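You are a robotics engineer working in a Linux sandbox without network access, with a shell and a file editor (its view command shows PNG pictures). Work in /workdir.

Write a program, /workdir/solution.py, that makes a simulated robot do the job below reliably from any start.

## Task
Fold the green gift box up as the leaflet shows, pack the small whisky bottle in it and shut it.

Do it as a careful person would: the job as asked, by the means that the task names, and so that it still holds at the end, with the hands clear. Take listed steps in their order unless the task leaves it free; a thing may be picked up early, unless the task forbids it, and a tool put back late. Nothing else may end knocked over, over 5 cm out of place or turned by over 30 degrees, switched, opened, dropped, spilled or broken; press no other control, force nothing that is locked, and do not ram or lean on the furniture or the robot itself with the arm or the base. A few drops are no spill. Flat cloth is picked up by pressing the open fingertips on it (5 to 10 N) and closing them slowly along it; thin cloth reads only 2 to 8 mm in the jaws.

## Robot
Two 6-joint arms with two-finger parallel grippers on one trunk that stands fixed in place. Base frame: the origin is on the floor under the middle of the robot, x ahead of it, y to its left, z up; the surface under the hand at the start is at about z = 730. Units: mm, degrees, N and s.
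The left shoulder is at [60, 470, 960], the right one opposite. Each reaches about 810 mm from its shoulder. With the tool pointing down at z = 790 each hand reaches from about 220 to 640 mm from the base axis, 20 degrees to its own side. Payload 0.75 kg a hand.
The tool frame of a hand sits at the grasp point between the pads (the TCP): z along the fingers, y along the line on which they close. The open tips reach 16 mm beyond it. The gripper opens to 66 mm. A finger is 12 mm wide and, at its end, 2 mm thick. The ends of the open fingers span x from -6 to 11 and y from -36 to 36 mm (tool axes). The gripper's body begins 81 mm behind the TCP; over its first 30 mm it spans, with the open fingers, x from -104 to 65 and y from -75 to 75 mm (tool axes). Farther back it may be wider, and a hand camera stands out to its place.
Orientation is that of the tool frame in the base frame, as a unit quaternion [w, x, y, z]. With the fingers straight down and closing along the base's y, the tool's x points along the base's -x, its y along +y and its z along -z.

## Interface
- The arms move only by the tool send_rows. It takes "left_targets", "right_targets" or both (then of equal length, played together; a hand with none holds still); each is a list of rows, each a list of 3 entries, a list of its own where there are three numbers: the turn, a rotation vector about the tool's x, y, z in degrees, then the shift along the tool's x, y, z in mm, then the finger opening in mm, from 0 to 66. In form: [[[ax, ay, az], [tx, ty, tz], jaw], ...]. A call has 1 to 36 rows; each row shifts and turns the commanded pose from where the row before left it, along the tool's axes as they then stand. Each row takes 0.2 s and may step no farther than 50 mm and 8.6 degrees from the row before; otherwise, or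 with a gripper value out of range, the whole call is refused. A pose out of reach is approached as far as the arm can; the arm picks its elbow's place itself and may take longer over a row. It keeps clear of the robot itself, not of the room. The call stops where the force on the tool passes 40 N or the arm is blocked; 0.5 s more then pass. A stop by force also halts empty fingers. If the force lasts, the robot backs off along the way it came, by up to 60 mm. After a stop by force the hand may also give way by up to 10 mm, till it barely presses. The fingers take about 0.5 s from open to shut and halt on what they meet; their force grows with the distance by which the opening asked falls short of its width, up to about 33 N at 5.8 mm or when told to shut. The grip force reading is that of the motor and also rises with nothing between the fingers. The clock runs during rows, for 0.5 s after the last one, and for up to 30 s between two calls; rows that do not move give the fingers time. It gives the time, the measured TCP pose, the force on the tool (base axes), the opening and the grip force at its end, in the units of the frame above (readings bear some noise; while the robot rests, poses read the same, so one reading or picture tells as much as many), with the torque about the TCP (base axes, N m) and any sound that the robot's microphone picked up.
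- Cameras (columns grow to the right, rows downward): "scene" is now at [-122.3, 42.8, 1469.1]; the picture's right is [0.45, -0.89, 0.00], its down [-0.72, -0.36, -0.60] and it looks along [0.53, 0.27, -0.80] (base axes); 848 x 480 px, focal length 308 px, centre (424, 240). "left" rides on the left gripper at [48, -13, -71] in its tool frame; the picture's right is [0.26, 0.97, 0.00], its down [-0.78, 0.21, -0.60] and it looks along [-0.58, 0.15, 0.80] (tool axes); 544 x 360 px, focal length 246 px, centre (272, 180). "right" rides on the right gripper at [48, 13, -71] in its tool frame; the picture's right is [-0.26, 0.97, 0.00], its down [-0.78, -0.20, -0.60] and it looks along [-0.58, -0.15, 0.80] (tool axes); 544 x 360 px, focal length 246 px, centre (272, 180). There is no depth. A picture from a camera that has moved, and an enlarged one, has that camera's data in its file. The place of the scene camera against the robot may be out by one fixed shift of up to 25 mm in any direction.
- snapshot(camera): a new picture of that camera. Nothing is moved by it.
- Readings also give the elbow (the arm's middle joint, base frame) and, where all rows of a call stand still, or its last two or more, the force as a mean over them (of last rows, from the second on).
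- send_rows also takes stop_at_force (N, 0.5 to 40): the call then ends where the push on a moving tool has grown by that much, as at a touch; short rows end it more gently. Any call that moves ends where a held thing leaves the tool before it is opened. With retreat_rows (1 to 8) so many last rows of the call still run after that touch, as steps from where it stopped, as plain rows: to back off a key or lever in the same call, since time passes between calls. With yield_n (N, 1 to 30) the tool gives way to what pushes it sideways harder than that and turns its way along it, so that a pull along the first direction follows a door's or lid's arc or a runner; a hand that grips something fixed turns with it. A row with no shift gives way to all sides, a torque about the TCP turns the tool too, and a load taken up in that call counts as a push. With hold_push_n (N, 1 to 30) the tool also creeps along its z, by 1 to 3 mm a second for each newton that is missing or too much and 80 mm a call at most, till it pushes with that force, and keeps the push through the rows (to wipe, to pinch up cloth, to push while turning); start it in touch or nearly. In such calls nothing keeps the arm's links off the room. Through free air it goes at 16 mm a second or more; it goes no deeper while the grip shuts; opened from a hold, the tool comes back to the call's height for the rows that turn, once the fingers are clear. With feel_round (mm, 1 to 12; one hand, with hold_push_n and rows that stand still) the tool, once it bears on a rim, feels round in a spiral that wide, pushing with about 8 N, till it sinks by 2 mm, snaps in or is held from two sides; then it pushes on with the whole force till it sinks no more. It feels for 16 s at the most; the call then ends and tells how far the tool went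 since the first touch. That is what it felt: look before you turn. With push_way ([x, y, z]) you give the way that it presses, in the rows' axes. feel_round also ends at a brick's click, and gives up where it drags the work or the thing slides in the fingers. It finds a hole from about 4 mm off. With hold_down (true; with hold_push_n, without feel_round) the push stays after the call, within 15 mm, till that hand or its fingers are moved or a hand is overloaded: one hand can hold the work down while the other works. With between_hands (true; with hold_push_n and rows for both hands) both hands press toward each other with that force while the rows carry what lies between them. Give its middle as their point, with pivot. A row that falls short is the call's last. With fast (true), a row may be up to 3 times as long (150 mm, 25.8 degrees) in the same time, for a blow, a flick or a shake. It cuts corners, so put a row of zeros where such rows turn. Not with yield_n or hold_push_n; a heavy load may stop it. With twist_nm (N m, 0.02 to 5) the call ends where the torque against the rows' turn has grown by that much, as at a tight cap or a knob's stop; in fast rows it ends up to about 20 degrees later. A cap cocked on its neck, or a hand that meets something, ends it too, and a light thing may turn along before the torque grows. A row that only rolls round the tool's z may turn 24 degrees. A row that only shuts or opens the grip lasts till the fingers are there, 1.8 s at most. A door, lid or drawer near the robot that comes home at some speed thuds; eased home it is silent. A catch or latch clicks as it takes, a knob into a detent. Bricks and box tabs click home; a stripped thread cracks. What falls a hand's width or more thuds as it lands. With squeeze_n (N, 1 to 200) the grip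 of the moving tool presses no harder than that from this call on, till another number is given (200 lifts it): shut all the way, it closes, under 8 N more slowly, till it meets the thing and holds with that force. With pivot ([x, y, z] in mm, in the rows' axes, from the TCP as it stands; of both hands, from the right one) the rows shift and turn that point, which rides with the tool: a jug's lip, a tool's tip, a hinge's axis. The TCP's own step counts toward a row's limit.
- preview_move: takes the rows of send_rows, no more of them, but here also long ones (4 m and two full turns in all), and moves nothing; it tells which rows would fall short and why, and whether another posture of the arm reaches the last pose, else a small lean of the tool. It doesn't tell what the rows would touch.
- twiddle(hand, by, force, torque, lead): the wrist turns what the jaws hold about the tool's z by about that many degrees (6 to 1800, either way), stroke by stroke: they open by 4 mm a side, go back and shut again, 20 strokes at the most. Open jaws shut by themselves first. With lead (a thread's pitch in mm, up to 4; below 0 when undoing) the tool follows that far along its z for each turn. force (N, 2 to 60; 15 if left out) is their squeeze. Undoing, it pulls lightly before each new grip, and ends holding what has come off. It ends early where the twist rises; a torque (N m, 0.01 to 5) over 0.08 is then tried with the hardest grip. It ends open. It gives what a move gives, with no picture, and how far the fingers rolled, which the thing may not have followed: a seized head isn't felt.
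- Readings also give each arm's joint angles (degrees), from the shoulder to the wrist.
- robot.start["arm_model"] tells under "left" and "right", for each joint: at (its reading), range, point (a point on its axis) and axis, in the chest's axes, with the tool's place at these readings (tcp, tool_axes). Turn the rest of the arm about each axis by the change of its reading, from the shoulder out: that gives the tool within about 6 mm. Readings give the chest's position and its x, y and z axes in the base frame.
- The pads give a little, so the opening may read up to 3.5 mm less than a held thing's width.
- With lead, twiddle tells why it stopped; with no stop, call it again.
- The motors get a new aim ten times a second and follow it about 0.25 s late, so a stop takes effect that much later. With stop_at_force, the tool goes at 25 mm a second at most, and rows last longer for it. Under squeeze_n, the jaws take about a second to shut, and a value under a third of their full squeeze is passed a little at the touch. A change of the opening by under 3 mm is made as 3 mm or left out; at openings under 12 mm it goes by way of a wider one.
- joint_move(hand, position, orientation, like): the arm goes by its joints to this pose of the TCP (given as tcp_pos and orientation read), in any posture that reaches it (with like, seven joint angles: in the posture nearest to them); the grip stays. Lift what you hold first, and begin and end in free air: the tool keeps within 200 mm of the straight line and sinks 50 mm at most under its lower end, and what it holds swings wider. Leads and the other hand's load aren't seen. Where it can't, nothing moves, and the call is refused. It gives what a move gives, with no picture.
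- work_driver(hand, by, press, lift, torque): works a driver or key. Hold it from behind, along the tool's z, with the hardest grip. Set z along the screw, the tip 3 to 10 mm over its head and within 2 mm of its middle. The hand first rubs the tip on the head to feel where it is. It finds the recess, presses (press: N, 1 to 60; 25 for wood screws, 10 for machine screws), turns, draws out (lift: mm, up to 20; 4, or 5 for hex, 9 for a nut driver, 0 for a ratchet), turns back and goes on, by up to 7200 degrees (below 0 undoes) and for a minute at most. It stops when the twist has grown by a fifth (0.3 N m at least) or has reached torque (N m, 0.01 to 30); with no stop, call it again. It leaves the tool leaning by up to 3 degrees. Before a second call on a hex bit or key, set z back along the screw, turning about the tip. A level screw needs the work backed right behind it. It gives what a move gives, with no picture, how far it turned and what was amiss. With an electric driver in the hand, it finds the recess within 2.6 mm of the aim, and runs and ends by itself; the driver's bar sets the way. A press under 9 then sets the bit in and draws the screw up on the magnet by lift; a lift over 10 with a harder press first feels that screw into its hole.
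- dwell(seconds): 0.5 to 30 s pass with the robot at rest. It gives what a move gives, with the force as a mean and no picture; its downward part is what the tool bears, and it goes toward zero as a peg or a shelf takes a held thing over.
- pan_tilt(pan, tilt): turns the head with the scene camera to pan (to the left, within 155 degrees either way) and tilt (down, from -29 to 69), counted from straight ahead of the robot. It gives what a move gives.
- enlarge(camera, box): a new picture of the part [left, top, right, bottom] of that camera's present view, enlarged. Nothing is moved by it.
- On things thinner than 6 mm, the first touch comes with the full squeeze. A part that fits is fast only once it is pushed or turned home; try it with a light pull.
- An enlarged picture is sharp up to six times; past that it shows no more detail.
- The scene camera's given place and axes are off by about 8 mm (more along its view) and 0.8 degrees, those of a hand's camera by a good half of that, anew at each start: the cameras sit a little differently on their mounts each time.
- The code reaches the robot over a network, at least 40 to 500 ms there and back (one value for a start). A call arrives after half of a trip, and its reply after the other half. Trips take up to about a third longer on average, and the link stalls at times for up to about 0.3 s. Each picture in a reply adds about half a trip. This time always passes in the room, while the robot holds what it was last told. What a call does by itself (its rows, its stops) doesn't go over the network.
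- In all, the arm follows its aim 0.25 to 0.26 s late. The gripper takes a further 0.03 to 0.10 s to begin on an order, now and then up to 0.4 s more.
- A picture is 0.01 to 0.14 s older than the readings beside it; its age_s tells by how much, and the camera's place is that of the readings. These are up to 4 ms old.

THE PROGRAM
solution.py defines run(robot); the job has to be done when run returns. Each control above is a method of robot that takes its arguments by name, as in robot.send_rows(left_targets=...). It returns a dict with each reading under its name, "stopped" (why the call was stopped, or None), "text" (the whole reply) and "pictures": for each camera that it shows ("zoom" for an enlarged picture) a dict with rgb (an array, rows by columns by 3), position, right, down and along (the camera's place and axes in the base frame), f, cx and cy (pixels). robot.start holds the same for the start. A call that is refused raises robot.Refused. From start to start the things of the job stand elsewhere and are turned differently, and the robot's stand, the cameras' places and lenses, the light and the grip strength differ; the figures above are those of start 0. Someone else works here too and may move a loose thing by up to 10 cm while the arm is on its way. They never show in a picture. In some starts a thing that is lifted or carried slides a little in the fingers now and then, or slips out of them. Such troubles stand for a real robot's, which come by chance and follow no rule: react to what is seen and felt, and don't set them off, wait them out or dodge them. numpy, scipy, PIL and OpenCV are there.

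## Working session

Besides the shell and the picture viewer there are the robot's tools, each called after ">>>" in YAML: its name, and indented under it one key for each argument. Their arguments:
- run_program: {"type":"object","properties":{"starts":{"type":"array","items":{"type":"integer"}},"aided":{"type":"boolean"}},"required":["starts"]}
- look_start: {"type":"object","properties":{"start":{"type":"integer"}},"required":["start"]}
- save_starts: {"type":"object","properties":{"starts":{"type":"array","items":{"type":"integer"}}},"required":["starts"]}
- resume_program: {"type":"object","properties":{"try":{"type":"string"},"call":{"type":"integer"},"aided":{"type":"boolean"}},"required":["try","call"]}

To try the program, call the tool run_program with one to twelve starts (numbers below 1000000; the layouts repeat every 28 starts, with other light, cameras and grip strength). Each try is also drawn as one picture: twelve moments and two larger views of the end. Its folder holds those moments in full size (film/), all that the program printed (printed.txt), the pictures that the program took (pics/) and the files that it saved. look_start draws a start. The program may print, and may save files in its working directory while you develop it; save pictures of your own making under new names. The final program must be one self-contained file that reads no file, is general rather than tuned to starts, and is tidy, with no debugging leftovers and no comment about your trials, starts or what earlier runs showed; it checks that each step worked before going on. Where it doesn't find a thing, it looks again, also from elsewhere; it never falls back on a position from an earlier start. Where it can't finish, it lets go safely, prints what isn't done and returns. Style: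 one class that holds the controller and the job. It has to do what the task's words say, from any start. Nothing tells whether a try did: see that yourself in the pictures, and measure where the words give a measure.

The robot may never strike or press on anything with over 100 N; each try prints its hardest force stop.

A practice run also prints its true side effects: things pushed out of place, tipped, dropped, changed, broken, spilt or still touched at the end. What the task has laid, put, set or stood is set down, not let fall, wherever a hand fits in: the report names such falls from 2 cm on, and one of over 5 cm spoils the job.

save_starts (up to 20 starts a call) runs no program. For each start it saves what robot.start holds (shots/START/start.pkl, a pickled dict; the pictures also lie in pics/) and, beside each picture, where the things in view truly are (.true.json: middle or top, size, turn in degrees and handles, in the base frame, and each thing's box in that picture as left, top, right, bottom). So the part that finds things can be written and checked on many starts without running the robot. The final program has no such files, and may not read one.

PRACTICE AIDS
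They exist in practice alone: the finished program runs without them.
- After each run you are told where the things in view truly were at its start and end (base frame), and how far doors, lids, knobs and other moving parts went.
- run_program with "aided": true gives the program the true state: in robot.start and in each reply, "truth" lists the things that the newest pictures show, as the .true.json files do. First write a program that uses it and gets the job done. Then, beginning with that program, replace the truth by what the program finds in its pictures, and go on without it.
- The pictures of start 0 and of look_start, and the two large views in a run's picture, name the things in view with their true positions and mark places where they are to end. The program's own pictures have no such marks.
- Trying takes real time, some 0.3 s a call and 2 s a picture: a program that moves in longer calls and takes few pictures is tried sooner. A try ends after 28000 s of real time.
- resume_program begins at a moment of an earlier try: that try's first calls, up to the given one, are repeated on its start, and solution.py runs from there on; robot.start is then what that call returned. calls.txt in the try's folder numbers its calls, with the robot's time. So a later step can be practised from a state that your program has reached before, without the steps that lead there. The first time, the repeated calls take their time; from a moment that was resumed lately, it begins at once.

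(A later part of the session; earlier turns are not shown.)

```bash
cd /workdir && cat src/30_hands.py src/35_bottle.py src/40_walls.py
```

```text
    # ---------------------------------------------------------------- ways of using a hand

    @staticmethod
    def lower_pad(point, axes, jaw):
        """Where a hand stands when the end of its lower finger's pad is at the point."""
        return point + axes[:, 1] * np.sign(axes[2, 1]) * jaw / 2

    def approach(self, hand, position, axes, jaw, *more, watch=False):
        """Swings a free hand to a pose, goes on through more points and settles on the last.

        With `watch`, it first makes sure from that pose that the box is still there."""
        path = self.swing(hand, position, axes, jaw)
        if watch:
            self.play({hand: path})
            self.check_still()
            path = []
        for k, point in enumerate(more):
            path += self.line(path[-1] if path else hand, point, speed=20., ease=k == len(more) - 1)
        self.play({hand: path})
        self.settle(hand)

    def withdraw(self, hand, *shifts):
        """Takes a hand off the work by these steps along the box's axes, and up to where it waits."""
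        if self.arm[hand].push[2] < -4:
            self.go(hand, push=-2 * UP)
        position, axes = self.pose(hand)
        self.arm[hand].goal = position, axes
        steps = position + np.cumsum([self.way(*shift) for shift in shifts], axis=0)
        self.play({hand: self.route(hand, *[dict(position=step, speed=20. if k else 8.) for k, step in enumerate(steps)])},
                  free=False)
        side = -SIDE[hand]
        self.play({hand: self.swing(hand, np.array([370., 250. * side, TABLE + 210]), lean(20, -70 * side))})

    def backward(self, hand, length):
        """Step back along a hand's fingers, in the box's axes."""
        return -length * self.pose(hand)[1][:, 2] @ turn([0, 0, self.box[2]])

    def let_go(self):
        """Frees both hands from whatever they touch and takes them up, each back along its fingers."""
        for hand in HANDS[::-1]:
            self.arm[hand].goal = self.pose(hand)
            if self.pose(hand)[0][2] < TABLE + 190:
                self.play({hand: self.line(hand, jaw=min(self.now[hand + "_grip_width"] + 20, 66.)) * 3},
                          free=False, squeeze_n=200)
                self.withdraw(hand, self.backward(hand, 40) + 10 * UP, self.backward(hand, 20) + 50 * UP)

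    def hold(self, hand, x, y, axes, jaw=60., force=19., height=CARD, watch=False):
        """Presses the box on the table with both fingertips."""
        over = self.at(x, y, height + 13)
        self.approach(hand, over - 90 * axes[:, 2] + 40 * UP, axes, jaw, over, watch=watch)
        self.press(hand, self.at(x, y, height + 1.5 + 6 * abs(axes[2, 0])), force)

    def press(self, hand, point, force):
        """Sets a hand down on a point and has it bear straight down with this force."""
        self.go(hand, point, push=-8 * UP, speed=4.)
        self.go(hand, push=np.clip(self.arm[hand].push - self.effort(hand), -8, 8) - force * UP)

    def check_held(self):
        """Finds the box again once a hand holds it."""
        if self.locate() > 16:
            raise Failed("the box has moved under the hand")

    def bear(self, hand, way, within=.7):
        """Pushes harder or less hard along a direction until a loaded hand stands on its goal."""
        for _ in range(5):
            short = -self.miss(hand) @ way
            if abs(short) < within:
                return
            self.go(hand, push=self.arm[hand].push + np.clip(.7 * short, -3, 3) * way)

    def set_jaw(self, hand, jaw):
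        self.play({hand: self.line(hand, jaw=jaw) * 4}, free=False)

    def pinch(self, hand, grip, axes, *waypoints, watch=False):
        """Comes in by these offsets from the grip, along the box's axes, and shuts the fingers on the card."""
        first, *more = (grip + self.way(*offset) for offset in waypoints)
        self.approach(hand, first, axes, 32., *more, grip, watch=watch)
        self.set_jaw(hand, 0.)

    def release(self, hand, *shifts):
        self.set_jaw(hand, 26.)
        self.withdraw(hand, *shifts)

    def pinch_front(self, hand):
        """Takes the upright front wall between the fingers; gives the hand's place."""
        side, grip = SIDE[hand], self.spot("front", 15 * SIDE[hand], -64, -CARD / 2, self.crease)
        self.pinch(hand, grip, self.aimed(41, 90 + 90 * side), (72 * side, 0, 103), (0, 0, 40), watch=True)
        return grip

    def drag(self, grips, shift, spin=0.):
        """Slides the blank under the fingertips of one hand, or turns it too under those of both."""
        for hand, grip in grips.items():
            self.hold(hand, *self.local(grip)[:2], DRAG[hand], jaw=12., force=10.)
        self.check_still()
        middle, paths = self.at(0, 42, 0), {}
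        parts = np.linspace(0, 1, int(max(np.linalg.norm(shift) / 10, abs(spin) / 5)) + 4)
        for hand in grips:
            position, axes = self.arm[hand].goal
            points = np.array([middle + f * shift + turn([0, 0, f * spin]) @ (position - middle) for f in parts])
            paths[hand] = [(point, axes, 12., 4 * way - 9 * UP) for point, way in zip(points, unit(np.gradient(points, axis=0)))]
            paths[hand] += [paths[hand][-1], (points[-1], axes, 12., -9 * UP)]
        self.play(paths)
        self.box = np.r_[(middle + shift + turn([0, 0, spin]) @ (self.at(0, 0, 0) - middle))[:2], self.box[2] + spin]
        for hand in grips:
            self.withdraw(hand, (0, 0, 40))

    def place_blank(self):
        """One stroke toward the work place: the blank is slid there first and then turned about its middle."""
        middle, spin = self.at(0, 42, 0), wrap(-90 - self.box[2])
        shift = np.r_[self.place + [42, 0], TABLE] - middle
        spin /= max(np.ceil(abs(spin) / 72), 1)
        spoke = np.outer(range(135, 0, -5), turn([0, 0, -spin / 2])[:, 1])          # near the middle, fingers would slip
        grips = {hand: next(point for point in middle - side * spoke
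                            if cv2.pointPolygonTest(OUTLINE, self.local(point)[:2].tolist(), True) > 16)
                 for hand, side in SIDE.items()}
        if np.linalg.norm(shift) < 45 and abs(spin) > 3 and all(self.roomy(hand, grips[hand], DRAG[hand]) for hand in HANDS):
            self.drag(grips, shift, spin)
        else:
            hand, grip = HANDS[int(middle[1] < 0)], middle + [np.clip(330 - middle[0], 0, 80), 0, 0]
            parts = [f for f in np.linspace(1, .1, 10) if self.roomy(hand, grip + f * shift, DRAG[hand])]
            self.drag({hand: grip}, max(parts, default=1) * shift)

    def slide_box(self, goal):
        """Slides the box by its upright front wall to a place, and sets it square to the robot."""
        def step(_):
            hand = "left" if self.box[1] > EASY_PLACE[1] else "right"
            grip = self.local(self.pinch_front(hand))
            self.box = np.r_[goal, -90]
            axes = self.aimed(41, 90 + 90 * SIDE[hand])
            self.play({hand: self.route(hand, dict(position=self.arm[hand].goal[0] + 6 * UP, speed=3.),
                                        dict(position=self.at(*grip) + 6 * UP, axes=axes, speed=8., spin=3.))})
            self.settle(hand, within=3.)
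            self.go(hand, self.at(*grip), speed=3., free=False)
            self.release(hand, (SIDE[hand] * 10, 0, 40), (SIDE[hand] * 30, 0, 40))

        self.ensure("sliding the box", step, self.locate,
                    lambda: np.linalg.norm(goal - self.box[:2]) < 14 and abs(wrap(self.box[2] + 90)) < 6)

    # ---------------------------------------------------------------- bottle

    def grasp(self, low, high):
        """Shuts the left hand on the bottle."""
        self.set_jaw("left", 0.)
        self.check_grasp(low, high)

    def check_grasp(self, low, high):
        if not low < self.now["left_grip_width"] < high:
            raise Failed("the bottle is not in the hand")

    def lay_bottle(self):
        """Moves the standing bottle into the open by its cap, takes it anew and lowers it over its bottom edge."""
        hand, heading = "left", -115.
        cap, axes = self.bottle[:3] + 49 * UP, lean(0, wrap(self.bottle[3] - heading, 180.) + heading)
        self.approach(hand, cap + 65 * UP, axes, 66., cap)
        self.grasp(18, 28)
        foot, ahead = np.array([440, self.place[1] / 2 + 238, TABLE]), lean(90, heading)[:, 2]
        self.play({hand: self.route(hand, dict(position=cap + 7 * UP, speed=3.),
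                                    dict(position=foot + 122 * UP, axes=lean(0, heading), speed=15.),
                                    dict(position=foot + 115 * UP, speed=3.))}, carrying=True)
        self.check_grasp(18, 28)
        self.set_jaw(hand, 50.)

        def lowered(angle, jaw):
            axes = lean(50 - angle, heading)
            cap = foot + 13 * ahead + turn(cross(UP, ahead) * angle) @ (123 * UP - 13 * ahead)
            return cap + 6 * axes[:, 2], axes, jaw, np.zeros(3)

        self.go(hand, *lowered(0, 50.)[:3])
        self.settle(hand, within=1.5)
        self.grasp(18, 28)
        self.play({hand: [lowered(angle, 0.) for angle in np.r_[0:88:4, 88, 90, 90]]}, free=False, carrying=True)
        self.set_jaw(hand, 44.)
        self.go(hand, self.arm[hand].goal[0] + 30 * ahead + 90 * UP, free=False, speed=12.)

    def move_bottle(self, goal, heading, *waypoints):
        """Takes the lying bottle across its width and carries it, low, to above `goal`; gives how it lies in the hand."""
        hand, facing = "left", wrap(self.bottle[3] + 90, 180.) - 90
        grip = np.r_[self.bottle[:2], TABLE + 5] - 14 * lean(90, self.bottle[3])[:, 2]
        self.approach(hand, grip + 110 * UP, lean(0, facing), 66., grip + 32 * UP)
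        self.go(hand, grip, speed=6., free=False)
        self.grasp(52, 61)
        heading += self.bottle[3] - facing
        axes, offset = lean(0, heading + facing - self.bottle[3]), -14 * lean(90, heading)[:, 2] - 10 * UP
        legs = [dict(position=point + offset, axes=axes, speed=15.) for point in (*waypoints, goal)]
        self.play({hand: self.route(hand, dict(position=grip + 12 * UP, speed=4.), *legs)}, carrying=True)
        self.settle(hand)
        self.check_grasp(52, 61)
        self.bottle = np.r_[goal, heading, 90]

    def set_down(self, middle):
        """Lowers the bottle in the hand till its middle is at this point, and lets go."""
        hand = "left"
        end = self.arm[hand].goal[0] + middle - self.bottle[:3]
        self.go(hand, [*end[:2], self.arm[hand].goal[0][2]], speed=4.)
        self.go(hand, end + 7 * UP, speed=7.)
        self.go(hand, end - 2 * UP, speed=3., free=False)
        self.set_jaw(hand, 66.)
        self.bottle[:3] = middle
        self.go(hand, end + 60 * UP, speed=10., free=False)

    def siding(self):
        """Where the bottle lies while the box is folded."""
        return np.array([max(self.place[0] + 165, 548), self.place[1] + 228, TABLE + 15])

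    def lay_by(self):
        if self.bottle[4] == 0:
            self.lay_bottle()
            self.find_bottle()
        if self.bottle[4]:
            self.move_bottle(self.siding() + 12 * UP, -90)
            self.set_down(self.siding())

    def pack_bottle(self):
        self.find_bottle()
        if not self.bottle[4]:
            raise Failed("the bottle has been stood up")
        self.move_bottle(self.at(0, -2, 71), self.box[2], self.at(-185, 10, 30), self.at(-160, -2, 71))
        self.check_held()
        match, pose = fit_bottle([self.look_at_box()], self.bottle)
        if match > BOTTLE_SEEN:
            self.bottle[:3] += self.way(np.clip((pose - self.bottle)[:3] @ self.way(1, 0, 0), -20, 20), 0, 0)
        self.set_down(self.at(0, -2, 15 + CARD))
        self.withdraw("left", (-30, -10, 50))

    # ---------------------------------------------------------------- front and back walls

    def pry(self, hand, holder, x, jaw):
        """Pushes on the flat front wall's edge, against the holder, and lifts it by friction till it buckles up."""
        held = self.line(holder, push=self.arm[holder].push)[-1]
        for attempt in range(6):
            axes, inward = self.aimed(10, 90, -90), self.way(0, 1, 0)
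            edge, force = self.lower_pad(self.at(x, -92.4, 0), axes, jaw), 8 * inward
            if attempt:
                self.play({hand: self.route(hand, *[dict(position=edge - 7 * inward + z * UP, speed=9.) for z in (26, 8)])})
                self.settle(hand, within=2.)
            else:
                self.approach(hand, edge - 7 * inward + 90 * UP, axes, jaw, edge - 7 * inward + 8 * UP)
            path = self.route(hand, dict(position=edge - 7 * inward, push=-3 * UP, speed=3.),
                              dict(position=edge, push=force / 2 - 2 * UP, speed=1.5), dict(push=force - UP), dict(push=force),
                              dict(position=edge + 2 * inward + 20 * UP, push=force, speed=.8), dict(push=force / 3))
            self.play({hand: path, holder: [(*held[:3], held[3] - .6 * (entry[3] @ inward) * inward) for entry in path]})
            self.locate({"front": (0, 80)})
            if self.crease["front"] > 20:
                return
        raise Failed("no finger got under the front wall")

    def fold_front(self, peak):
        """Lifts the front wall and bends it well past upright, since the crease springs back by about half."""
        def place(angle, off=0.):
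            axes, jaw = self.aimed(np.interp(angle, [26, 55], [10, 28]), 90, -90), np.interp(angle, [75, 115], [wide, 28])
            point = self.spot("front", x, -51 - np.interp(angle, [26, 50, 70], [41.4, 36, 34]), off, {"front": angle})
            inward, across = turn([-angle, 0, 0])[:, 1:].T
            push = np.interp(angle, [26, 45, 70], [4, 2, 0]) * inward + angle / 55 * across
            return self.lower_pad(point, axes, jaw), axes, jaw, self.way(*push) * (not off)

        hand, x, begin = "right", 30., max(self.crease["front"], 26)
        wide = np.clip(28 + 2 * (378 - self.box[0]), 28, 64)        # a wider jaw keeps the hand off the robot's plate
        self.hold("left", -16, 28, self.aimed(45, 0), jaw=34., force=21.)
        self.check_held()
        if self.crease["front"] < 18:
            self.pry(hand, "left", x, wide)
            begin = np.clip(self.crease["front"], 26, 50)
        else:
            start, axes, jaw, _ = place(begin, 10)
            self.approach(hand, start + 90 * UP, axes, jaw, start)
        self.play({hand: [place(angle) for angle in np.r_[begin:60:2, max(begin, 60):peak:5, peak]]})
        self.bear(hand, -UP)
        self.play({hand: [place(angle, .1) for angle in np.linspace(peak, 75, 10)]}, free=False)
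        self.crease.update({"front": 90, "left front ear": -37, "right front ear": -37})
        self.withdraw(hand, (0, -12, 15), (0, 0, 80))
        self.withdraw("left", (-15, 0, 40), (-15, 0, 40))

    def lift_back(self):
        """Lifts the lid by a wing, close to the back wall, until that wall stays half up."""
        hand, jaw = "right", 34.
        axes = self.aimed(52, 170, 90)
        down = self.pinch_front("left")
        self.go("left", down + 45 * UP, speed=6.)
        start, under = (self.lower_pad(self.at(x, 108, 3), axes, jaw) for x in (112, 74))
        self.approach(hand, start + self.way(30, 0, 100), axes, jaw, start + 10 * UP, start)
        self.go(hand, under, speed=5., free=False)
        self.go("left", down, speed=6.)
        self.set_jaw("left", 24.)
        self.press("left", [*down[:2], TABLE + 6], 19.)
        path = []
        for angle in range(15, 96, 5):
            axes = self.aimed(55, np.interp(angle, [10, 95], [170, 188]), 100 - angle)
            point = self.spot("back", 74, 106, np.interp(angle, [15, 80], [8, 0]), {"back": angle})
            path.append((point + axes[:, 1] * jaw / 2, axes, jaw, np.zeros(3)))
        self.play({hand: path}, free=False)
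        self.play({hand: path[-2:3:-2]}, free=False)
        self.crease["back"] = 42
        self.withdraw(hand, (35, 0, 14), (40, 0, 60))
        self.withdraw("left", (-15, 0, 40), (-15, 0, 40))

    def bend_back(self, peak):
        """Pushes the back wall over to `peak` with the shut fingers."""
        def place(angle, off=0.):
            tilt, heading, x, y, out = (np.interp(angle, [45, 90, 115, 140, 160], values) for values in (
                (56, 48, 42, 36, 30), (186, 208, 208, 207, 205), (72, 56, 46, 40, 35), (104, 107, 104, 89, 87), (12, 3, 2, 3, 3)))
            push = self.way(*turn([angle, 0, 0])[:, 2]) * np.interp(angle, [60, 120, 160], [0, 2, 6]) * (not off)
            return self.spot("back", x, y, out + off, {"back": angle}), self.aimed(tilt, heading), 0., push

        hand, begin = "right", self.crease["back"]
        self.hold("left", -147, 0, self.aimed(45, 0), jaw=66., watch=True)
        self.check_held()
        start, axes = place(begin, 10)[:2]
        self.approach(hand, start + self.way(75, 10, 90), axes, 0., start + self.way(45, 5, 16), start)
        self.play({hand: [place(angle) for angle in np.linspace(begin, peak, int(peak - begin) // 5)]}, free=False)
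        self.bear(hand, self.way(*turn([peak, 0, 0])[:, 2]))
        self.play({hand: [place(angle, 1) for angle in np.linspace(peak, 75, 12)]}, free=False)
        self.crease.update({"back": 90, "left back ear": -15, "right back ear": -15})
        self.withdraw(hand, (35, 20, 25), (40, 0, 60))
        self.withdraw("left", (0, 0, 40))
```

```bash
cd /workdir && cat src/50_sides.py src/60_lid.py src/70_job.py src/99_run.py
```

```text
    # ---------------------------------------------------------------- ears and side walls

    def fold_flap(self, hand, crease, outward, inward, axes, sweep, gap):
        """Sweeps a flap round its crease with one finger and pinches it toward the panel it hangs on till `gap` is left.

        `sweep` lists that finger's places along `outward` (the flat flap) and `inward` (the way it folds)."""
        def place(out, ahead, jaw=None):
            jaw = jaw or max(ahead + 9, 14.)
            return dict(position=crease + out * outward + (ahead - jaw / 2) * inward, jaw=jaw)

        start = place(*sweep[0])["position"]
        self.approach(hand, start - 70 * axes[:, 2] + 50 * UP, axes, 14., start - 35 * axes[:, 2] + 10 * UP, start)
        self.play({hand: self.route(hand, *[dict(place(*point), speed=7.) for point in sweep[1:]])}, free=False)
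        self.settle(hand)
        out, ahead = sweep[-1]
        self.play({hand: self.route(hand, *[place(out, ahead + f * (gap - .8 - ahead), (ahead + 9) * (1 - f) + f * gap)
                                            for f in (.25, .5, .75, 1, 1, 1)])}, free=False)
        self.play({hand: self.route(hand, dict(place(out, ahead), speed=4.), dict(place(22, ahead), speed=8.))}, free=False)

    def fold_ears(self, hand, holder, gap):
        """Folds in the ears on one side. The finger follows each ear's end, which would else jam on it."""
        side = SIDE[hand]
        sweep = [(22, -42), (26, -32), (33, -18), (36, -5), (33, 8), (28, 19), (17, 29), (0, 33), (-20, 32)]
        self.hold(holder, -147 * side, 0, self.aimed(28, 90 - 90 * side), jaw=66., watch=True)
        for wall, end in ("front", -1), ("back", 1):
            if self.crease[f"{hand} {wall} ear"] < SQUARE[0]:
                self.check_held()
                crease = self.spot(wall, side * 78.4, end * 67.2, 0, self.crease) - self.way(0, end * CARD / 2, 0)
                self.fold_flap(hand, crease, self.way(side, 0, 0), self.way(0, -end, 0), self.aimed(54, 90 + 90 * side),
                               sweep, gap)
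                self.crease[f"{hand} {wall} ear"] = 87
                self.withdraw(hand, (side * 28, 0, 50), (side * 10, 0, 20))
        self.withdraw(holder, (-side * 10, 0, 40))

    def roll_side(self, hand, holder):
        """Raises a side flap with one finger and rolls it in over the ears, while the other finger backs the outer wall."""
        def place(x, z, tilt=0., jaw=0., push=0.):
            """Path entry with the inner finger's tip at (x, z); as it comes upright, the hand leans away from the lid."""
            axes = turn(self.way(0, side * tilt, 0)) @ self.aimed(np.interp(tilt, [6, 21, 45], [30, 17, 3]), 90)
            across = self.way(side * np.cos(np.radians(tilt)), 0, -np.sin(np.radians(tilt)))
            return self.at(side * x, -5, z) + across * jaw / 2, axes, jaw, push * UP

        def raising(angle):
            flap, back = (np.array([np.cos(a), np.sin(a)]) for a in np.radians([angle, max(angle, 61)]))
            return place(*[80.8, .8] + 87.8 * flap - np.interp(angle, [17, 60], [24, 16]) * back + back[::-1] * [3, -3], 48)

        side, outer = SIDE[hand], self.crease[f"{hand} outer"]
        down = self.pinch_front(holder)
        if self.crease[f"{hand} top"] + self.crease[f"{hand} inner"] < 45 or outer < 25:
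            lift = 44 if outer < 25 else 0
            self.go(holder, down + lift * UP, speed=6.)
            begin = max(outer - 15, 17)
            under, axes = raising(begin)[:2]
            self.approach(hand, under + self.way(side * 65, 0, 100), axes, 0., under + self.way(side * 16, 0, 3))
            self.go(hand, under, speed=6., free=False)
            path = [raising(angle) for angle in np.arange(begin, 91, 6)] + [place(75, 73, 48, 14), place(66, 69, 48, 26)]
        else:                                                       # the flap is curled already and has sprung back
            start, axes, jaw, _ = place(88, 64, 45, 50)
            self.approach(hand, start + self.way(side * 45, 0, 80), axes, jaw, start)
            path = [place(78, 65, 45, 47), place(67, 65, 45, 42)]
        self.go(holder, down, push=-3 * UP, speed=6.)
        self.play({hand: path + [place(*entry) for entry in (
            (57, 62, 45, 37), (54, 58, 39, 38), (52, 54, 33, 38), (50, 49.5, 27, 37), (49, 45, 21, 36, -1),
            (49, 40.5, 16, 35, -2), (49.5, 36, 12, 34, -2), (50.5, 32, 9, 33, -3), (51, 28, 6, 33, -3), (52, 23, 3, 32, -3),
            (54, 19, 0, 31, -2), (56, 17, 0, 29, -1), (58, 16, 0, 27, -1), (59, 16, 0, 26, -1))]})
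        self.crease.update({f"{hand} {name}": 90 for name in ("outer", "top", "inner")})
        clicks = self.clicks
        for squeeze in 10, 14, 18, 14:                              # pinch the double wall, then push its tab into the slot
            self.go(hand, place(61, 18, 0, 24)[0], jaw=24., free=False)
            self.play({hand: [place(x, 18) for x in (74, 76, 78, 78, 78)]}, free=False)
            self.play({hand: [place(78, z, 0, 0, -push * squeeze) for z, push in (
                (18, 0), (18, 0), (17, .3), (15, .6), (13, .8), (11, 1), (9, 1), (9, 1))]}, squeeze_n=squeeze)
            self.play({hand: [place(78, 9)] * 3 + [place(61, 12, 0, 24)] * 3}, free=False, squeeze_n=200)
            if self.clicks > clicks:
                self.latched.add(hand)
                break
        self.withdraw(hand, (0, -23, 40), (side * 50, -10, 30))
        self.release(holder, (-side * 10, 0, 40), (-side * 30, 0, 40))

    # ---------------------------------------------------------------- lid

    def on_lid(self, x, along, out, angle):
        """Point `along` mm from the lid's crease and `out` mm off its outer face."""
        return self.spot("lid", x, 93 + along, out, {"back": self.crease["back"], "lid": angle})

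    def fold_wing(self, hand, holder, gap):
        """Folds a wing in while the other hand holds the lid upright and presses the box on the table through it."""
        side, upright = SIDE[hand], 90 - self.crease["back"]
        grip, axes = self.on_lid(side * 28, 86, -CARD / 2, self.crease["lid"]), self.aimed(35, 90 - side * 90)
        self.pinch(holder, grip, axes, (-side * 55, 0, 78), watch=True)
        self.go(holder, self.on_lid(side * 28, 86, -CARD / 2, upright), push=-12 * UP, speed=5.)
        self.crease["lid"] = upright
        self.check_held()
        sweep = [(23, -12), (23, -1), (22, 5), (19, 11), (14, 17), (7, 21), (-2, 22), (-14, 20)]
        self.fold_flap(hand, self.on_lid(side * 72.6, 58, -CARD / 2, upright), self.way(side, 0, 0), self.way(0, -1, 0),
                       self.aimed(62, 90 + 90 * side), sweep, gap)
        self.crease[f"{hand} wing"] = 87
        self.withdraw(hand, (side * 25, 0, 8), (side * 40, 0, 30))
        self.go(holder, push=-UP)
        self.release(holder, (-side * 20, 0, 30), (-side * 40, 0, 45))

    def fold_tuck(self, peak, back):
        """Takes the tuck flap by its edge, bends it forward to `peak` and the lid back, so that the bottle can go in."""
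        def place(lid, tuck, force=0.):
            point = self.spot("tuck", 28, 218, -CARD / 2, {"back": self.crease["back"], "lid": lid, "tuck": tuck})
            axes = turn(self.way(lid + tuck, 0, 0)) @ self.aimed(np.interp(lid + tuck, [0, 28], [27, 5]), 180)
            return point, axes, 0., force * unit(self.at(28, 51, 20) - point)

        hand, begin = "right", (self.crease["lid"], self.crease["tuck"], 0)
        self.pinch("left", self.at(-78.4, -8, 26), self.aimed(48, 90), (-30, -50, 75), (0, -20, 35), watch=True)
        self.check_held()
        grip, axes = place(*begin)[:2]
        self.pinch(hand, grip, axes, self.local(grip - 60 * axes[:, 2]) - self.local(grip))
        stages = [(begin[0] + 4, 22, 1), (-15, 60, 2.5), (-45, peak - 10, 3.5), (back, peak, 3.5)]
        stages = [begin] + [stage for stage in stages if stage[1] > begin[1] + 8]
        self.play({hand: [place(*entry) for a, b in zip(stages, stages[1:]) for entry in np.linspace(a, b, 7)[1:]]}, free=False)
        rest = .47 * back, .54 * peak, 0
        self.play({hand: [place(*entry) for entry in np.linspace(stages[-1], rest, 9)[1:]]}, free=False)
        self.crease.update(lid=rest[0], tuck=rest[1])
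        self.release(hand, (3, -10, 22), (20, -25, 30))
        self.release("left", (0, -20, 35), (-40, -30, 40))

    def shut_lid(self):
        """Swings the lid down under one finger while the other steers the tuck flap in behind the front wall."""
        def swinging(lid, off=0.):
            """Path entry with the rear finger behind the lid's top."""
            axes = self.aimed(np.interp(lid, [-15, 45], [28, 0]), 180)
            tip = self.on_lid(0, 99.3, 1 + off, lid) + self.way(*turn([max(lid, 0), 0, 0]) @ [0, 0, -13])
            return tip + self.way(0, -28, 0), axes, 56., np.zeros(3)

        def steering(lid, tuck, force=0., off=0.):
            """Path entry with one fingertip on the lid and the other on the tuck flap."""
            angles = {"back": self.crease["back"], "lid": lid, "tuck": tuck}
            upper, lower = self.on_lid(0, 78, 1, lid), self.spot("tuck", 0, 213, 1.5 + off, angles)
            across = self.local(upper) - self.local(lower)
            axes = turn(self.way(np.degrees(np.arctan2(across[2], across[1])), 0, 0)) @ self.aimed(0, 180)
            push = self.way(*fold(angles)["tuck"][0][:, 2]) * force - np.interp(lid, [57, 70], [2, 4.5]) * UP
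            return (upper + lower) / 2, axes, np.linalg.norm(across) - 1.5, push

        hand, rest = "right", self.crease["tuck"]
        start, axes, jaw, _ = swinging(self.crease["lid"], 8)
        self.approach(hand, start - 80 * axes[:, 2], axes, jaw, start, watch=True)
        self.play({hand: [swinging(lid) for lid in np.linspace(self.crease["lid"], 54, 16)]}, free=False)
        self.crease["lid"] = 56
        self.check_held()
        self.hold("left", -6, 59, self.aimed(36, -28, 180), jaw=0., force=10., height=0.)
        path = self.line(hand, *steering(57, rest, 0, 4)[:3], speed=6., ease=False)
        path += [steering(*entry) for entry in np.linspace((58, rest, 0), (61, 112, 3), 12)]
        path += [steering(lid, np.interp(lid, [68, 78], [112, 104]), 3) for lid in range(63, 79, 2)]
        self.play({hand: path}, free=False)
        self.bear(hand, -UP, within=2.)
        _, axes, jaw, push = self.line(hand, push=self.arm[hand].push)[-1]
        tilt, path = np.degrees(np.arccos(-axes[2, 2])), []
        for f, lid in zip(np.r_[np.linspace(.1, 1, 10), 1, 1, 1, 1], np.r_[np.linspace(77, 83, 10), 86, 89, 91, 92]):
            across = turn([tilt * (1 - f), 0, 0])                   # the front finger rolls off as the rear one presses home
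            position = self.on_lid(0, 78 + 8 * f, 1, lid) - self.way(*across[:, 1]) * (jaw + 10 * f) / 2
            path.append((position, turn(self.way(tilt * (1 - f), 0, 0)) @ self.aimed(0, 180), jaw + 10 * f,
                         push * max(1 - 2 * f, 0) + min(2 * f, 1) * (push[2] - (lid - 77) / 5) * UP))
        self.play({hand: path}, free=False)
        self.crease.update(lid=90, tuck=90)
        self.withdraw(hand, (0, -8, 35), (0, -20, 40))
        self.withdraw("left", (-12, 15, 25), (-30, 10, 50))

    # ---------------------------------------------------------------- the job

    def ensure(self, what, step, look, done, tries=4):
        """Repeats a step, which is told the number of the attempt, until a look afterwards shows it done."""
        for attempt in range(tries):
            if done():
                break
            try:
                step(attempt)
            except (Failed, self.robot.Refused) as trouble:
                print(f"{what}: {trouble}")
                self.let_go()
            look()
        if not done():
            raise Failed(f"{what} did not come right")

    def bring(self, wanted, step, also=(), hands=(), tries=4):
        """Repeats a step until the creases in `wanted` rest within their ranges; those in `also` are measured with them."""
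        ranges = {name: SWEEP[name.split()[-1]] for name in (*wanted, *also)}
        self.ensure(" and ".join(wanted), step, lambda: self.locate(ranges, hands),
                    lambda: all(low <= self.crease[name] <= high for name, (low, high) in wanted.items()), tries)

    def prepare(self):
        """Measures the robot, lays the bottle by and slides the blank to where both hands can work on it."""
        self.call("pan_tilt", pan=-5, tilt=55)
        self.stand_aside(*HANDS)
        self.locate()
        self.calibrate(190)
        self.find_bottle()
        self.place = work_spot(self.overview, self.bottle)
        self.ensure("laying the bottle by", lambda _: self.lay_by(), self.find_bottle,
                    lambda: self.bottle[4] and np.linalg.norm(self.bottle[:3] - self.siding()) < 20)
        self.stand_aside("left")
        self.locate()
        self.ensure("placing the blank", lambda _: self.place_blank(), self.locate,
                    lambda: np.linalg.norm(self.box[:2] - self.place) < 7 and abs(wrap(self.box[2] + 90)) < 4, 9)
        self.stand_aside(*HANDS)
        self.locate()
        self.calibrate(110)

    def raise_walls(self):
        self.bring({"front": SQUARE}, lambda n: self.fold_front(162 + 3 * n), ["left front ear", "right front ear"])
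        self.bring({"back": (28, 110)}, lambda _: self.lift_back(), ["lid", "front"])
        self.bring({"back": SQUARE}, lambda n: self.bend_back(160 + 3 * n), ["lid", "front", "left back ear", "right back ear"])

    def fold_all_ears(self):
        self.slide_box([EASY_PLACE[0], self.place[1]])
        for hand, holder in HANDS[::-1], HANDS:
            self.bring({f"{hand} {wall} ear": SQUARE for wall in ("front", "back")},
                       lambda n: self.fold_ears(hand, holder, 10. - 2 * n), ["front", "back"])

    def roll_sides(self):
        for hand, holder in HANDS[::-1], HANDS:
            names = [f"{hand} {name}" for name in ("outer", "top", "inner")]
            self.ensure(f"the {hand} side wall", lambda _: self.roll_side(hand, holder),
                        lambda: self.locate({name: SWEEP[name.split()[-1]] for name in names}),
                        lambda: hand in self.latched and self.crease[names[0]] > 78)
            self.crease.update(dict.fromkeys(names + [f"{hand} front ear", f"{hand} back ear", "front", "back"], 90))

    def fold_lid_flaps(self):
        self.slide_box(EASY_PLACE)
        self.locate({"lid": SWEEP["lid"]}, HANDS)
        for hand, holder in HANDS[::-1], HANDS:
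            self.bring({f"{hand} wing": SQUARE}, lambda n: self.fold_wing(hand, holder, 9. - 2 * n), ["lid"], HANDS)
        self.bring({"lid": (-55, -22), "tuck": (42, 80)}, lambda n: self.fold_tuck(106 + 4 * n, -70), hands=HANDS)

    def pack(self):
        def look():
            self.locate()
            match, self.bottle = fit_bottle([self.seen], np.r_[self.at(0, 0, 15 + CARD), self.bottle[3], 90])
            self.packed = match > BOTTLE_SEEN and (np.abs(self.local(self.bottle[:3])[:2]) < [9, 22]).all()

        self.ensure("packing the bottle", lambda _: self.pack_bottle(), look, lambda: self.packed)

    def shut(self):
        self.bring({"lid": (85, 100)}, lambda _: self.shut_lid(), ["tuck"], HANDS)

    def run(self):
        steps = {"make room": self.prepare, "raise the front and back walls": self.raise_walls,
                 "fold the ears in": self.fold_all_ears, "roll the side walls in": self.roll_sides,
                 "fold the wings and the tuck flap": self.fold_lid_flaps, "pack the bottle": self.pack, "shut the lid": self.shut}
        try:
            for name in list(steps):
                steps[name]()
                del steps[name]
            print("The box is folded, packed and shut.")
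        except (Failed, self.robot.Refused) as trouble:
            print(f"Stopped: {trouble}. Not done: {', '.join(steps)}.")
            self.let_go()


def run(robot):
    GiftBoxJob(robot).run()
```

```bash
cd /workdir && cat src/05_vision.py src/20_looks.py
```

```text
# -------------------------------------------------------------------- pictures

def view_of(picture):
    """A picture's camera, and its colours taken against the table top's, which cancels the light and the colour cast."""
    red, green, blue = cv2.split(cv2.GaussianBlur(picture["rgb"].astype(np.float32), (0, 0), .8) + 4)
    chroma = np.log([green / red, green / blue])
    woody = (np.abs(chroma.T - WOOD).T < .18).all(axis=0) & (red > 70) & (red < 250)
    wood, light = (np.median(chroma[:, woody], axis=1), np.median(red[woody])) if woody.sum() > 999 else (WOOD, 150.)
    excess = green * np.float32(np.exp(-wood[0])) - red
    greener, yellower = (chroma.T - np.float32(wood)).T
    bright = np.maximum(red, green) / np.float32(light)
    pale = np.clip((greener - yellower - .12) / .1, 0, 1) * (greener < .33) * (bright > .65)
    excess[red > 252] = greener[red > 252] = yellower[red > 252] = 0
    card = (greener > .3) & (yellower > -.2)
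    warm = (greener < .15) & (yellower - greener > -.11) & (bright > .3) | (red > 220)
    return SimpleNamespace(
        position=np.array(picture["position"], float), axes=nearest_rotation(np.c_[picture["right"], picture["down"], picture["along"]]),
        focus=picture["f"], centre=np.array([picture["cx"], picture["cy"]]) - .5,
        greener=greener, yellower=yellower, bright=bright, excess=excess, vote=card.astype(np.float32) - warm,
        amber=np.clip((yellower - .15) / .25, 0, 1), pale=pale, red=np.clip((-greener - .25) / .3, 0, 1),
        seams=cv2.GaussianBlur(cv2.morphologyEx(np.clip(greener, 0, .5), cv2.MORPH_BLACKHAT, np.ones((9, 9))), (0, 0), 1.5))


def project(view, points):
    ahead = (points - view.position) @ view.axes
    return ahead[..., :2] / np.maximum(ahead[..., 2:], 5) * view.focus + view.centre


def sample(image, pixels):
    return cv2.remap(image, np.atleast_2d(pixels).reshape(len(pixels), -1, 2).astype(np.float32), None,
                     cv2.INTER_LINEAR).reshape(pixels.shape[:-1])


def paint(shape, polygons):
    mask = np.zeros(shape, np.uint8)
    for polygon in polygons:
        cv2.fillPoly(mask, [np.round(np.clip(polygon, -9999, 9999) * 8).astype(np.int32)], 1, shift=3)
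    return mask


def placed(state):
    """Turns and shifts of all panels for a state: x, y, yaw, rise, two tilts, and the angles of the CREASES."""
    rots, shifts = map(np.array, zip(*fold(dict(zip(CREASES, state[6:]))).values()))
    whole = turn([state[4], state[5], 0]) @ turn([0, 0, state[2]])
    return whole @ rots, shifts @ whole.T + [state[0], state[1], TABLE + state[3]]


def carry(places, panels, points):
    return np.einsum("nij,nj->ni", places[0][panels], points) + places[1][panels]


def faces(places):
    """Corners of all panels in the base frame."""
    return [np.c_[outline, np.full(len(outline), CARD / 2)] @ rot.T + shift
            for (_, _, outline), rot, shift in zip(PANELS.values(), *places)]


def border():
    """Points round all panels of the flat blank, with their panels and outward normals, and which lie on cut edges."""
    rows = []
    for number, (name, (parent, _, outline)) in enumerate(PANELS.items()):
        joined = [np.float32(other[2]) for key, other in PANELS.items() if key == parent or other[0] == name]
        for a, b in zip(np.array(outline), np.roll(outline, -1, axis=0)):
            count, outward = int(np.linalg.norm(b - a) / 3), unit([b[1] - a[1], a[0] - b[0]])
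            for point in np.linspace(a, b, count + 2)[1:-1] if count > 1 else []:
                cut = all(cv2.pointPolygonTest(other, tuple(point + outward / 2), False) < 0 for other in joined)
                rows.append((number, [*point, 0], [*outward, 0], cut))
    return map(np.array, zip(*rows))


RIM_PANEL, RIM, RIM_OUT, RIM_CUT = border()


def edge_marks(view, state, reach):
    """Points of the box's silhouette, and where green gives way to the table within `reach` pixels of each."""
    places = placed(state)
    inner_face = ((view.position - places[1]) * places[0][:, :, 2]).sum(axis=1) > 0
    points = RIM + np.outer(inner_face[RIM_PANEL] * CARD, UP)
    pixels, along, beyond = (project(view, carry(places, RIM_PANEL, points + step))
                             for step in (0, cross(RIM_OUT, UP), RIM_OUT))
    normals = unit((along - pixels)[:, ::-1] * [1, -1])
    normals *= np.sign(((beyond - pixels) * normals).sum(axis=1, keepdims=True))
    mask = paint(view.vote.shape, [project(view, face) for face in faces(places)])
    outer = (sample(mask, pixels[:, None] + normals[:, None] * [[4], [7]]) == 0).all(axis=1)
    steps = np.arange(-reach - 7, reach + 8)
    lines = pixels[:, None] + normals[:, None] * steps[:, None]
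    vote, excess = sample(view.vote, lines), sample(view.excess, lines)
    middle = np.arange(7, len(steps) - 7)
    half = (excess[:, middle - 2] + excess[:, middle + 3]) / 2
    falls = (excess[:, middle] > half) & (excess[:, middle + 1] <= half)
    falls &= (vote[:, middle - 2] + vote[:, middle - 4] > 1.4) & (vote[:, middle + 5] + vote[:, middle + 7] < -1.4)
    found = steps[middle] + (excess[:, middle] - half) / np.maximum(excess[:, middle] - excess[:, middle + 1], 1e-3)
    found = np.where(falls, found, 999.)
    found = found[np.arange(len(found)), np.abs(found).argmin(axis=1)]
    keep = outer & (found < 999)
    return RIM_PANEL[keep], points[keep], (pixels + normals * found[:, None])[keep], normals[keep]


def fit(views, state, spread, reaches=(16, 10, 6, 3, 3)):
    """Draws a state onto the box's silhouettes. Gives it with its covariance and the number of edge points that agree."""
    free, prior, state = np.flatnonzero(spread), state, state.copy()
    for reach in reaches:
        marks = [edge_marks(view, state, reach) for view in views]

        def misfit(trial):
            places = placed(trial)
            return np.concatenate([((project(view, carry(places, panels, points)) - pixels) * normals).sum(axis=1)
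                                   for view, (panels, points, pixels, normals) in zip(views, marks)])

        left = begin = misfit(state)
        slopes = np.array([misfit(state + .1 * step) - begin for step in np.eye(len(state))[free]]).T * 10
        for scale in np.geomspace(reach, reach / 4, 6):
            weighted = slopes.T / (1 + (left / scale) ** 2) ** 2 / EDGE_NOISE ** 2
            covariance = np.linalg.inv(weighted @ slopes + np.diag(spread[free] ** -2.))
            step = covariance @ ((prior - state)[free] / spread[free] ** 2 - weighted @ begin)
            left = begin + slopes @ step
        state[free] += step
    return state, covariance, int((np.abs(left) < 1.2).sum())


def search(view, state, yaws):
    """Finds the box anywhere on the table, turned by one of the yaws, by matching its shape to what is green."""
    ground = sample(view.vote, project(view, GROUND))
    best = -np.inf, state
    for yaw in yaws:
        trial = np.r_[state[:2], yaw, state[3:]]
        shadows = [view.position + (face - view.position) * (TABLE - view.position[2]) / (face[:, 2:] - view.position[2])
                   for face in faces(placed(trial))]
        shape = paint((201, 201), [(shadow[:, 1::-1] - state[1::-1]) / GRID + 100 for shadow in shadows])
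        match = cv2.filter2D(ground, -1, shape.astype(np.float32), borderType=cv2.BORDER_CONSTANT)
        trial[:2] = GROUND.reshape(-1, 3)[match.argmax(), :2]
        best = max(best, (match.max(), trial), key=lambda entry: entry[0])
    return best[1]


def likeness(view, state):
    """How well a state covers what is green, and has its brown cut edges on the seams that cross the green."""
    places = placed(state)
    cover = paint(view.vote[::2, ::2].shape, [project(view, face) / 2 for face in faces(places)])
    points = carry(places, RIM_PANEL, RIM + CARD / 2 * UP)
    outward = carry(places, RIM_PANEL, RIM + CARD / 2 * UP + RIM_OUT) - points
    shown = RIM_CUT & ((unit(view.position - points) * outward).sum(axis=1) > .1)
    pixel = np.linalg.norm(view.position - places[1][0]) / view.focus
    return view.vote[::2, ::2][cover > 0].sum() * (2 * pixel) ** 2 + 60 * sample(view.seams, project(view, points[shown])).sum()


def scan(views, state, ranges):
    """Tries crease after crease through its range of angles and keeps the likeliest."""
    state = state.copy()
    for name, (low, high) in ranges.items():
        index, angles = 6 + CREASES.index(name), np.arange(low, high + 1, 2.5)
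        scores = [sum(likeness(view, np.r_[state[:index], angle, state[index + 1:]]) for view in views) for angle in angles]
        state[index] = angles[np.argmax(scores)]
    return state


def bottle_parts(pose):
    """Whisky and cap in the base frame for a pose: the middle, a heading, and a tilt that is 0 standing and 90 lying."""
    rot = turn([0, 0, pose[3]]) @ turn([0, pose[4], 0])
    return WHISKY @ rot.T + pose[:3], CAP @ rot.T + pose[:3]


def bottle_match(views, pose):
    """For body and cap: how much more of its colour lies within its outline than round it, from -1 to 1.

    The body is amber, or amber and pale where its label faces the camera."""
    scales, weights = np.array([(.3, .6, .8, .92, 1.08, 1.2, 1.5), (.15, .15, .3, .4, -.45, -.3, -.25)])
    match = np.zeros(2)
    for view in views:
        rings = []
        for points in bottle_parts(pose):
            hull = cv2.convexHull(np.float32(project(view, points)))[:, 0] @ [1, 1j]
            run = np.cumsum(np.abs(hull - np.roll(hull, 1)))
            rim = np.interp(np.arange(80) / 80 * run[-1], run, hull, period=run[-1])
            grown = rim.mean() + np.outer(scales, rim - rim.mean())
            rings.append(np.dstack([grown.real, grown.imag]))
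        amber, pale, red = (sample(image, ring).mean(axis=1) @ weights
                            for image, ring in ((view.amber, rings[0]), (view.pale, rings[0]), (view.red, rings[1])))
        match += amber + np.clip(pale, 0, 4 * max(amber, 0)), red
    return match / len(views)


def fit_bottle(views, pose):
    """Draws a pose onto the bottle, at its height and tilt. Gives how well whisky and cap then match, and the pose."""
    def moved(by):
        return pose + [by[0], by[1], 0, by[2], 0]

    best = minimize(lambda by: -bottle_match(views, moved(by)) @ [2, 1], np.zeros(3), method="Nelder-Mead",
                    options={"initial_simplex": np.r_[np.zeros((1, 3)), np.diag([5, 5, 10])], "xatol": .2, "fatol": 1e-3}).x
    return bottle_match(views, moved(best)).clip(0).prod(), moved(best)


def search_bottle(views):
    """Tries the bottle, standing and lying, with its cap on every small red spot. Gives the best pose, or None."""
    poses = []
    for view in views:
        size = 8 * view.focus / np.linalg.norm(view.position - [430, 150, TABLE + 70])
        spots = cv2.GaussianBlur(view.red, (0, 0), size * .7) - cv2.GaussianBlur(view.red, (0, 0), size * 2)
        spots[spots < cv2.dilate(spots, np.ones((15, 15)))] = 0
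        for row, column in sorted(np.argwhere(spots > .08), key=lambda spot: -spots[tuple(spot)])[:40]:
            ray = view.axes @ np.r_[([column, row] - view.centre) / view.focus, 1]
            for tilt, height, headings in (0, 123, range(0, 180, 20)), (90, 15, range(0, 360, 15)):
                cap = view.position + ray * (TABLE + height - view.position[2]) / ray[2]
                if 200 < cap[0] < 700 and abs(cap[1]) < 450:
                    poses += [np.r_[cap + 57 * lean(-tilt, heading)[:, 2], heading, tilt] for heading in headings]
    poses.sort(key=lambda pose: -bottle_match(views, pose).clip(0).prod())
    match, pose = max((fit_bottle(views, pose) for pose in poses[:6]), key=lambda entry: entry[0], default=(0, None))
    return pose if match > BOTTLE_SEEN else None


def work_spot(view, bottle):
    """Place for the box at which the blank, the hands beside it and the bottle laid by are clear of all other things."""
    clear = (np.hypot(view.greener, view.yellower) < .2) | (view.vote > 0) & (view.greener < .8)
    clear = np.maximum(clear, cv2.dilate(paint(clear.shape, [cv2.convexHull(np.float32(project(view, part)))
                                                             for part in bottle_parts(bottle)]), np.ones((9, 9))))
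    blocked = cv2.morphologyEx(1 - sample(np.float32(clear), project(view, GROUND)), cv2.MORPH_OPEN, np.ones((4, 4)))
    room = np.array([(-108, -140), (-40, -338), (100, -338), (240, -80), (240, 90), (205, 310), (-40, 330), (-108, 140)])
    cost = cv2.filter2D(blocked, -1, np.float32(paint((231, 231), [room[:, ::-1] / GRID + 115])), borderType=cv2.BORDER_REPLICATE)
    x, y = GROUND[..., 0], GROUND[..., 1]
    cost = np.where((x > 356) & (x < 406) & (y > -40) & (y < 70), cost + .02 * (x - EASY_PLACE[0]) ** 2 + .005 * (y - EASY_PLACE[1]) ** 2, np.inf)
    return GROUND.reshape(-1, 3)[cost.argmin(), :2]

    # ---------------------------------------------------------------- cameras

    def camera(self, source, told, errors):
        """True place and axes of a camera, from what it tells (for a hand: the joint angles) and from its errors."""
        if source == "scene":
            return told[0] + errors[:3], turn(errors[3:]) @ told[1]
        tip, tool = self.chain(source, told + errors[:6])[:2]
        place, axes = self.arm[source].lens
        return tip + tool @ (place + errors[6:9]) + errors[12:], tool @ turn(errors[9:12]) @ axes

    def corrected(self, source, picture):
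        view = view_of(picture)
        view.source, view.told = source, (view.position, view.axes)
        if source != "scene":
            place, axes = self.arm[source].lens
            tool = view.axes @ axes.T
            view.told = self.solve(source, view.position - tool @ place, tool, self.joints(source))[0]
        view.position, view.axes = self.camera(source, view.told, self.errors[source])
        return view

    def sighting(self, view):
        """Pose of the flat blank as one picture has it, with its weight, or None."""
        state = search(view, self.state(), self.box[2] + np.arange(-9, 10, 3))
        state, covariance, agreeing = fit([view], state, np.r_[30, 30, 10, 30, 6, 6, np.zeros(len(CREASES))], (20, 14, 9, 5, 3, 3))
        if agreeing < 90:
            return None
        rot, shift = (part[0] for part in placed(state))
        order = np.ix_(*[[0, 1, 3, 4, 5, 2]] * 2)
        return SimpleNamespace(
            source=view.source, told=view.told, rot=view.axes.T @ rot, shift=(shift - view.position) @ view.axes, agreeing=agreeing,
            weight=np.linalg.inv(np.linalg.cholesky(covariance[order] + np.diag([.3, .3, .3, .08, .08, .08]) ** 2)))

    def adjust(self):
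        """Finds the errors of arms and cameras that make all sightings agree; each batch saw the blank in one place."""
        spread = np.concatenate([*ERROR_SPREAD.values()])

        def split(values):
            return dict(zip(ERROR_SPREAD, np.split(values[:len(spread)], [15, 30]))), values[len(spread):].reshape(-1, 3)

        def misfit(values):
            errors, poses = split(values)
            parts = [values[:len(spread)] / spread]
            for (_, batch), (x, y, yaw) in zip(self.sightings, poses):
                for seen in batch:
                    position, axes = self.camera(seen.source, seen.told, errors[seen.source])
                    tilt = np.degrees(cv2.Rodrigues(axes @ seen.rot @ turn([0, 0, -yaw]))[0].ravel())
                    parts.append(seen.weight @ np.r_[position + axes @ seen.shift - [x, y, TABLE], tilt])
            return np.concatenate(parts)

        begin = np.concatenate([*self.errors.values()] + [pose for pose, _ in self.sightings])
        result = least_squares(misfit, least_squares(misfit, begin, max_nfev=5).x, loss="cauchy", f_scale=3., max_nfev=12)
        self.errors, poses = split(result.x)
        self.box = poses[-1]
        for hand, arm in self.arm.items():
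            arm.offset, arm.shift = self.errors[hand][:6], self.errors[hand][12:]
            arm.goal = self.pose(hand)
        return result

    def state(self):
        return np.r_[self.box, 0, 0, 0, [self.crease[name] for name in CREASES]]

    def look(self, source, middle=None, width=232):
        """New picture of a camera; that of the scene camera is enlarged round a point, if one is given."""
        if middle is None:
            return self.corrected(source, self.call("snapshot", camera=source)["pictures"][source])
        size = np.array([width, width * 480 // 848])
        corner = np.clip(project(self.overview, middle) - size / 2, 0, [848, 480] - size).astype(int)
        box = [*corner.tolist(), *(corner + size).tolist()]
        return self.corrected(source, self.call("enlarge", camera=source, box=box)["pictures"]["zoom"])

    def look_at_box(self):
        corners = np.concatenate(faces(placed(self.state())))
        return self.look("scene", (corners.min(axis=0) + corners.max(axis=0)) / 2)

    def locate(self, ranges=None, hands=()):
        """Finds where the box stands, and the angles of the creases that `ranges` names; gives how far it has moved."""
        ranges, before = ranges or {}, self.box
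        spread = np.r_[12, 12, 6, 0, 0, 0, [8. if name in ranges else 1. for name in CREASES]]
        for attempt in range(3):
            if attempt == 2 or before is None:
                self.overview = self.look("scene")
                self.box = np.array([400., 0., 0.]) if self.box is None else self.box
                self.box = search(self.overview, self.state(), range(-180, 180, 6))[:3]
            views = [self.look_at_box()] + [self.look(hand) for hand in (HANDS if attempt else hands)]
            near = fit(views, self.state(), spread)[0]
            anywhere = fit(views, search(views[0], self.state(), self.box[2] + np.arange(-30, 31, 5)), spread)[0]
            state = anywhere if likeness(views[0], anywhere) > likeness(views[0], near) + 400 else near
            state = scan(views, scan(views, state, ranges), ranges)
            state, covariance, agreeing = fit(views, state, np.r_[spread[:6], np.sqrt(spread[6:])], (8, 5, 3, 3))
            moved = np.linalg.norm(state[:2] - self.box[:2])
            self.box, self.seen = state[:3], views[0]
            if agreeing > 90 and np.diag(covariance)[:3].max() < 1.5 and moved < 40:
                self.crease.update({name: state[6 + CREASES.index(name)] for name in ranges})
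                return 0. if before is None else np.linalg.norm((self.box - before)[:2]) + 2 * abs(wrap(self.box[2] - before[2]))
        self.box = before
        raise Failed("the box is not to be seen")

    def check_still(self):
        """Fails if the box no longer stands where it was last found."""
        view = self.look_at_box()
        found = search(view, self.state(), self.box[2] + np.arange(-40, 41, 8))
        if likeness(view, found) > likeness(view, self.state()) + 2000:
            raise Failed("the box has been moved")

    def find_bottle(self):
        """Finds the bottle and makes sure of it from above, with the left hand's camera and the scene camera together."""
        axes = lean(0, -90)
        for source in "scene", "scene", "left", "right":
            guess = search_bottle([self.look(source)])
            for _ in range(3):
                if guess is None:
                    break
                above = self.within_reach("left", np.r_[guess[:2], TABLE + 195] + 45 * axes[:, 0], axes)
                self.play({"left": self.swing("left", above, axes, 66.)})
                self.bottle = search_bottle([self.look("scene", guess[:3], 170), self.look("left")])
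                if self.bottle is not None and np.linalg.norm((self.bottle - guess)[:2]) < 25:
                    return
                guess = self.bottle
            self.stand_aside(*HANDS)
        raise Failed("the bottle is not to be seen")

    def stand_aside(self, *hands):
        self.play({hand: self.swing(hand, np.array([330., -390. * SIDE[hand], TABLE + 290]), lean(5, 30 * SIDE[hand]), 66.)
                   for hand in hands})

    def calibrate(self, height):
        """Has every camera look at the flat blank, the hands from several sides, and works out the errors of the readings."""
        for _ in range(3):
            batch = [self.sighting(self.seen)]
            for hand, side in SIDE.items():
                for tilt, heading, roll in ((38, 120, 180), (40, 120, 90), (30, 0, 135), (38, 30, -90), (20, 0, 45)):
                    axes = lean(tilt, heading * side, roll * side)
                    sight = axes @ turn([0, -20, 0]) @ UP
                    tip = self.at(0, 42, 0) - axes @ self.arm[hand].lens[0]
                    tip += sight * (TABLE + height - tip[2]) / sight[2]
                    position = self.within_reach(hand, tip, axes)
                    if position is not None:
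                        self.play({hand: self.swing(hand, position, axes, 66.)})
                        batch.append(self.sighting(self.look(hand)))
                self.stand_aside(hand)
            batch = [seen for seen in batch if seen]
            if self.locate() < 1.5 and all(sum(seen.source == hand for seen in batch) > 2 for hand in HANDS):
                self.sightings.append((self.box, batch))
                self.adjust()
                self.overview = self.look("scene")
                return
        raise Failed("the hands' cameras do not see the blank lie still")
```

```bash
cd /workdir && cat build.sh && ls dev && cat dev/dev.py 2>/dev/null | head -150; cat dev/e33.py; cat lf ll mz
```

```text
#!/bin/bash
# ./build.sh dev/exp.py  -> solution.py with dev helpers;  ./build.sh final -> clean program
cd /workdir
if [ "$1" = final ]; then cat src/*.py > solution.py; else cat $(ls src/*.py | grep -v 99_) dev/devbase.py "$@" > solution.py; fi
python3 -m py_compile solution.py
blank.py
devbase.py
dry.py
e1.py
e10.py
e11.py
e12.py
e13.py
e14.py
e15.py
e16.py
e17.py
e18.py
e19.py
e2.py
e20.py
e21.py
e22.py
e23.py
e24.py
e25.py
e26.py
e27.py
e28.py
e29.py
e3.py
e30.py
e31.py
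e32.py
e33.py
e4.py
e5.py
e6.py
e7.py
e8.py
e9.py
hand.py
jf.py
kin.py
lib0.py
mont.py
off.py
s15.py
stubs.py
t1.py
t2.py
t3.py
t4.py
t5.py
t6.py
t7.py
v0.py
v1.py
v2.py
v3.py
v4.py
v5.py
v6.py
v7.py
v8.py
v9.py
vis.py
def run(robot):
    j=Dev.load(robot,'/workdir/runs/048_start26/state_182.pkl'); j.overview=j.look('scene')
    j.VERBOSE=('fold_front','lift_back','bend_back','roll_side','slide_box'); j.stages('raise_walls','roll_sides')
#!/bin/bash
./ll ${2:-200} | sed -E 's/ (eb|ef|i|o|t)[LR]=(8[6-9]|9[01])//g; s/ wL=0.2//; s/ [iot][LR]=-?0.[0-9]//g; s/ [FB]=(8[6-9]|9[01])//g' | tail -${1:-30}
#!/bin/bash
cat $(ls -d /workdir/runs/* | tail -1)/log.txt | tr -s ' ' | cut -c1-${1:-200}
#!/bin/bash
# mz N cols width : montage of the last N zoom pictures of the last run
rm -f /tmp/m.png; python3 /workdir/dev/mont.py ${2:-3} ${3:-520} $(ls $(ls -d /workdir/runs/* | tail -1)/pics/*zoom.png | tail -$1)
```

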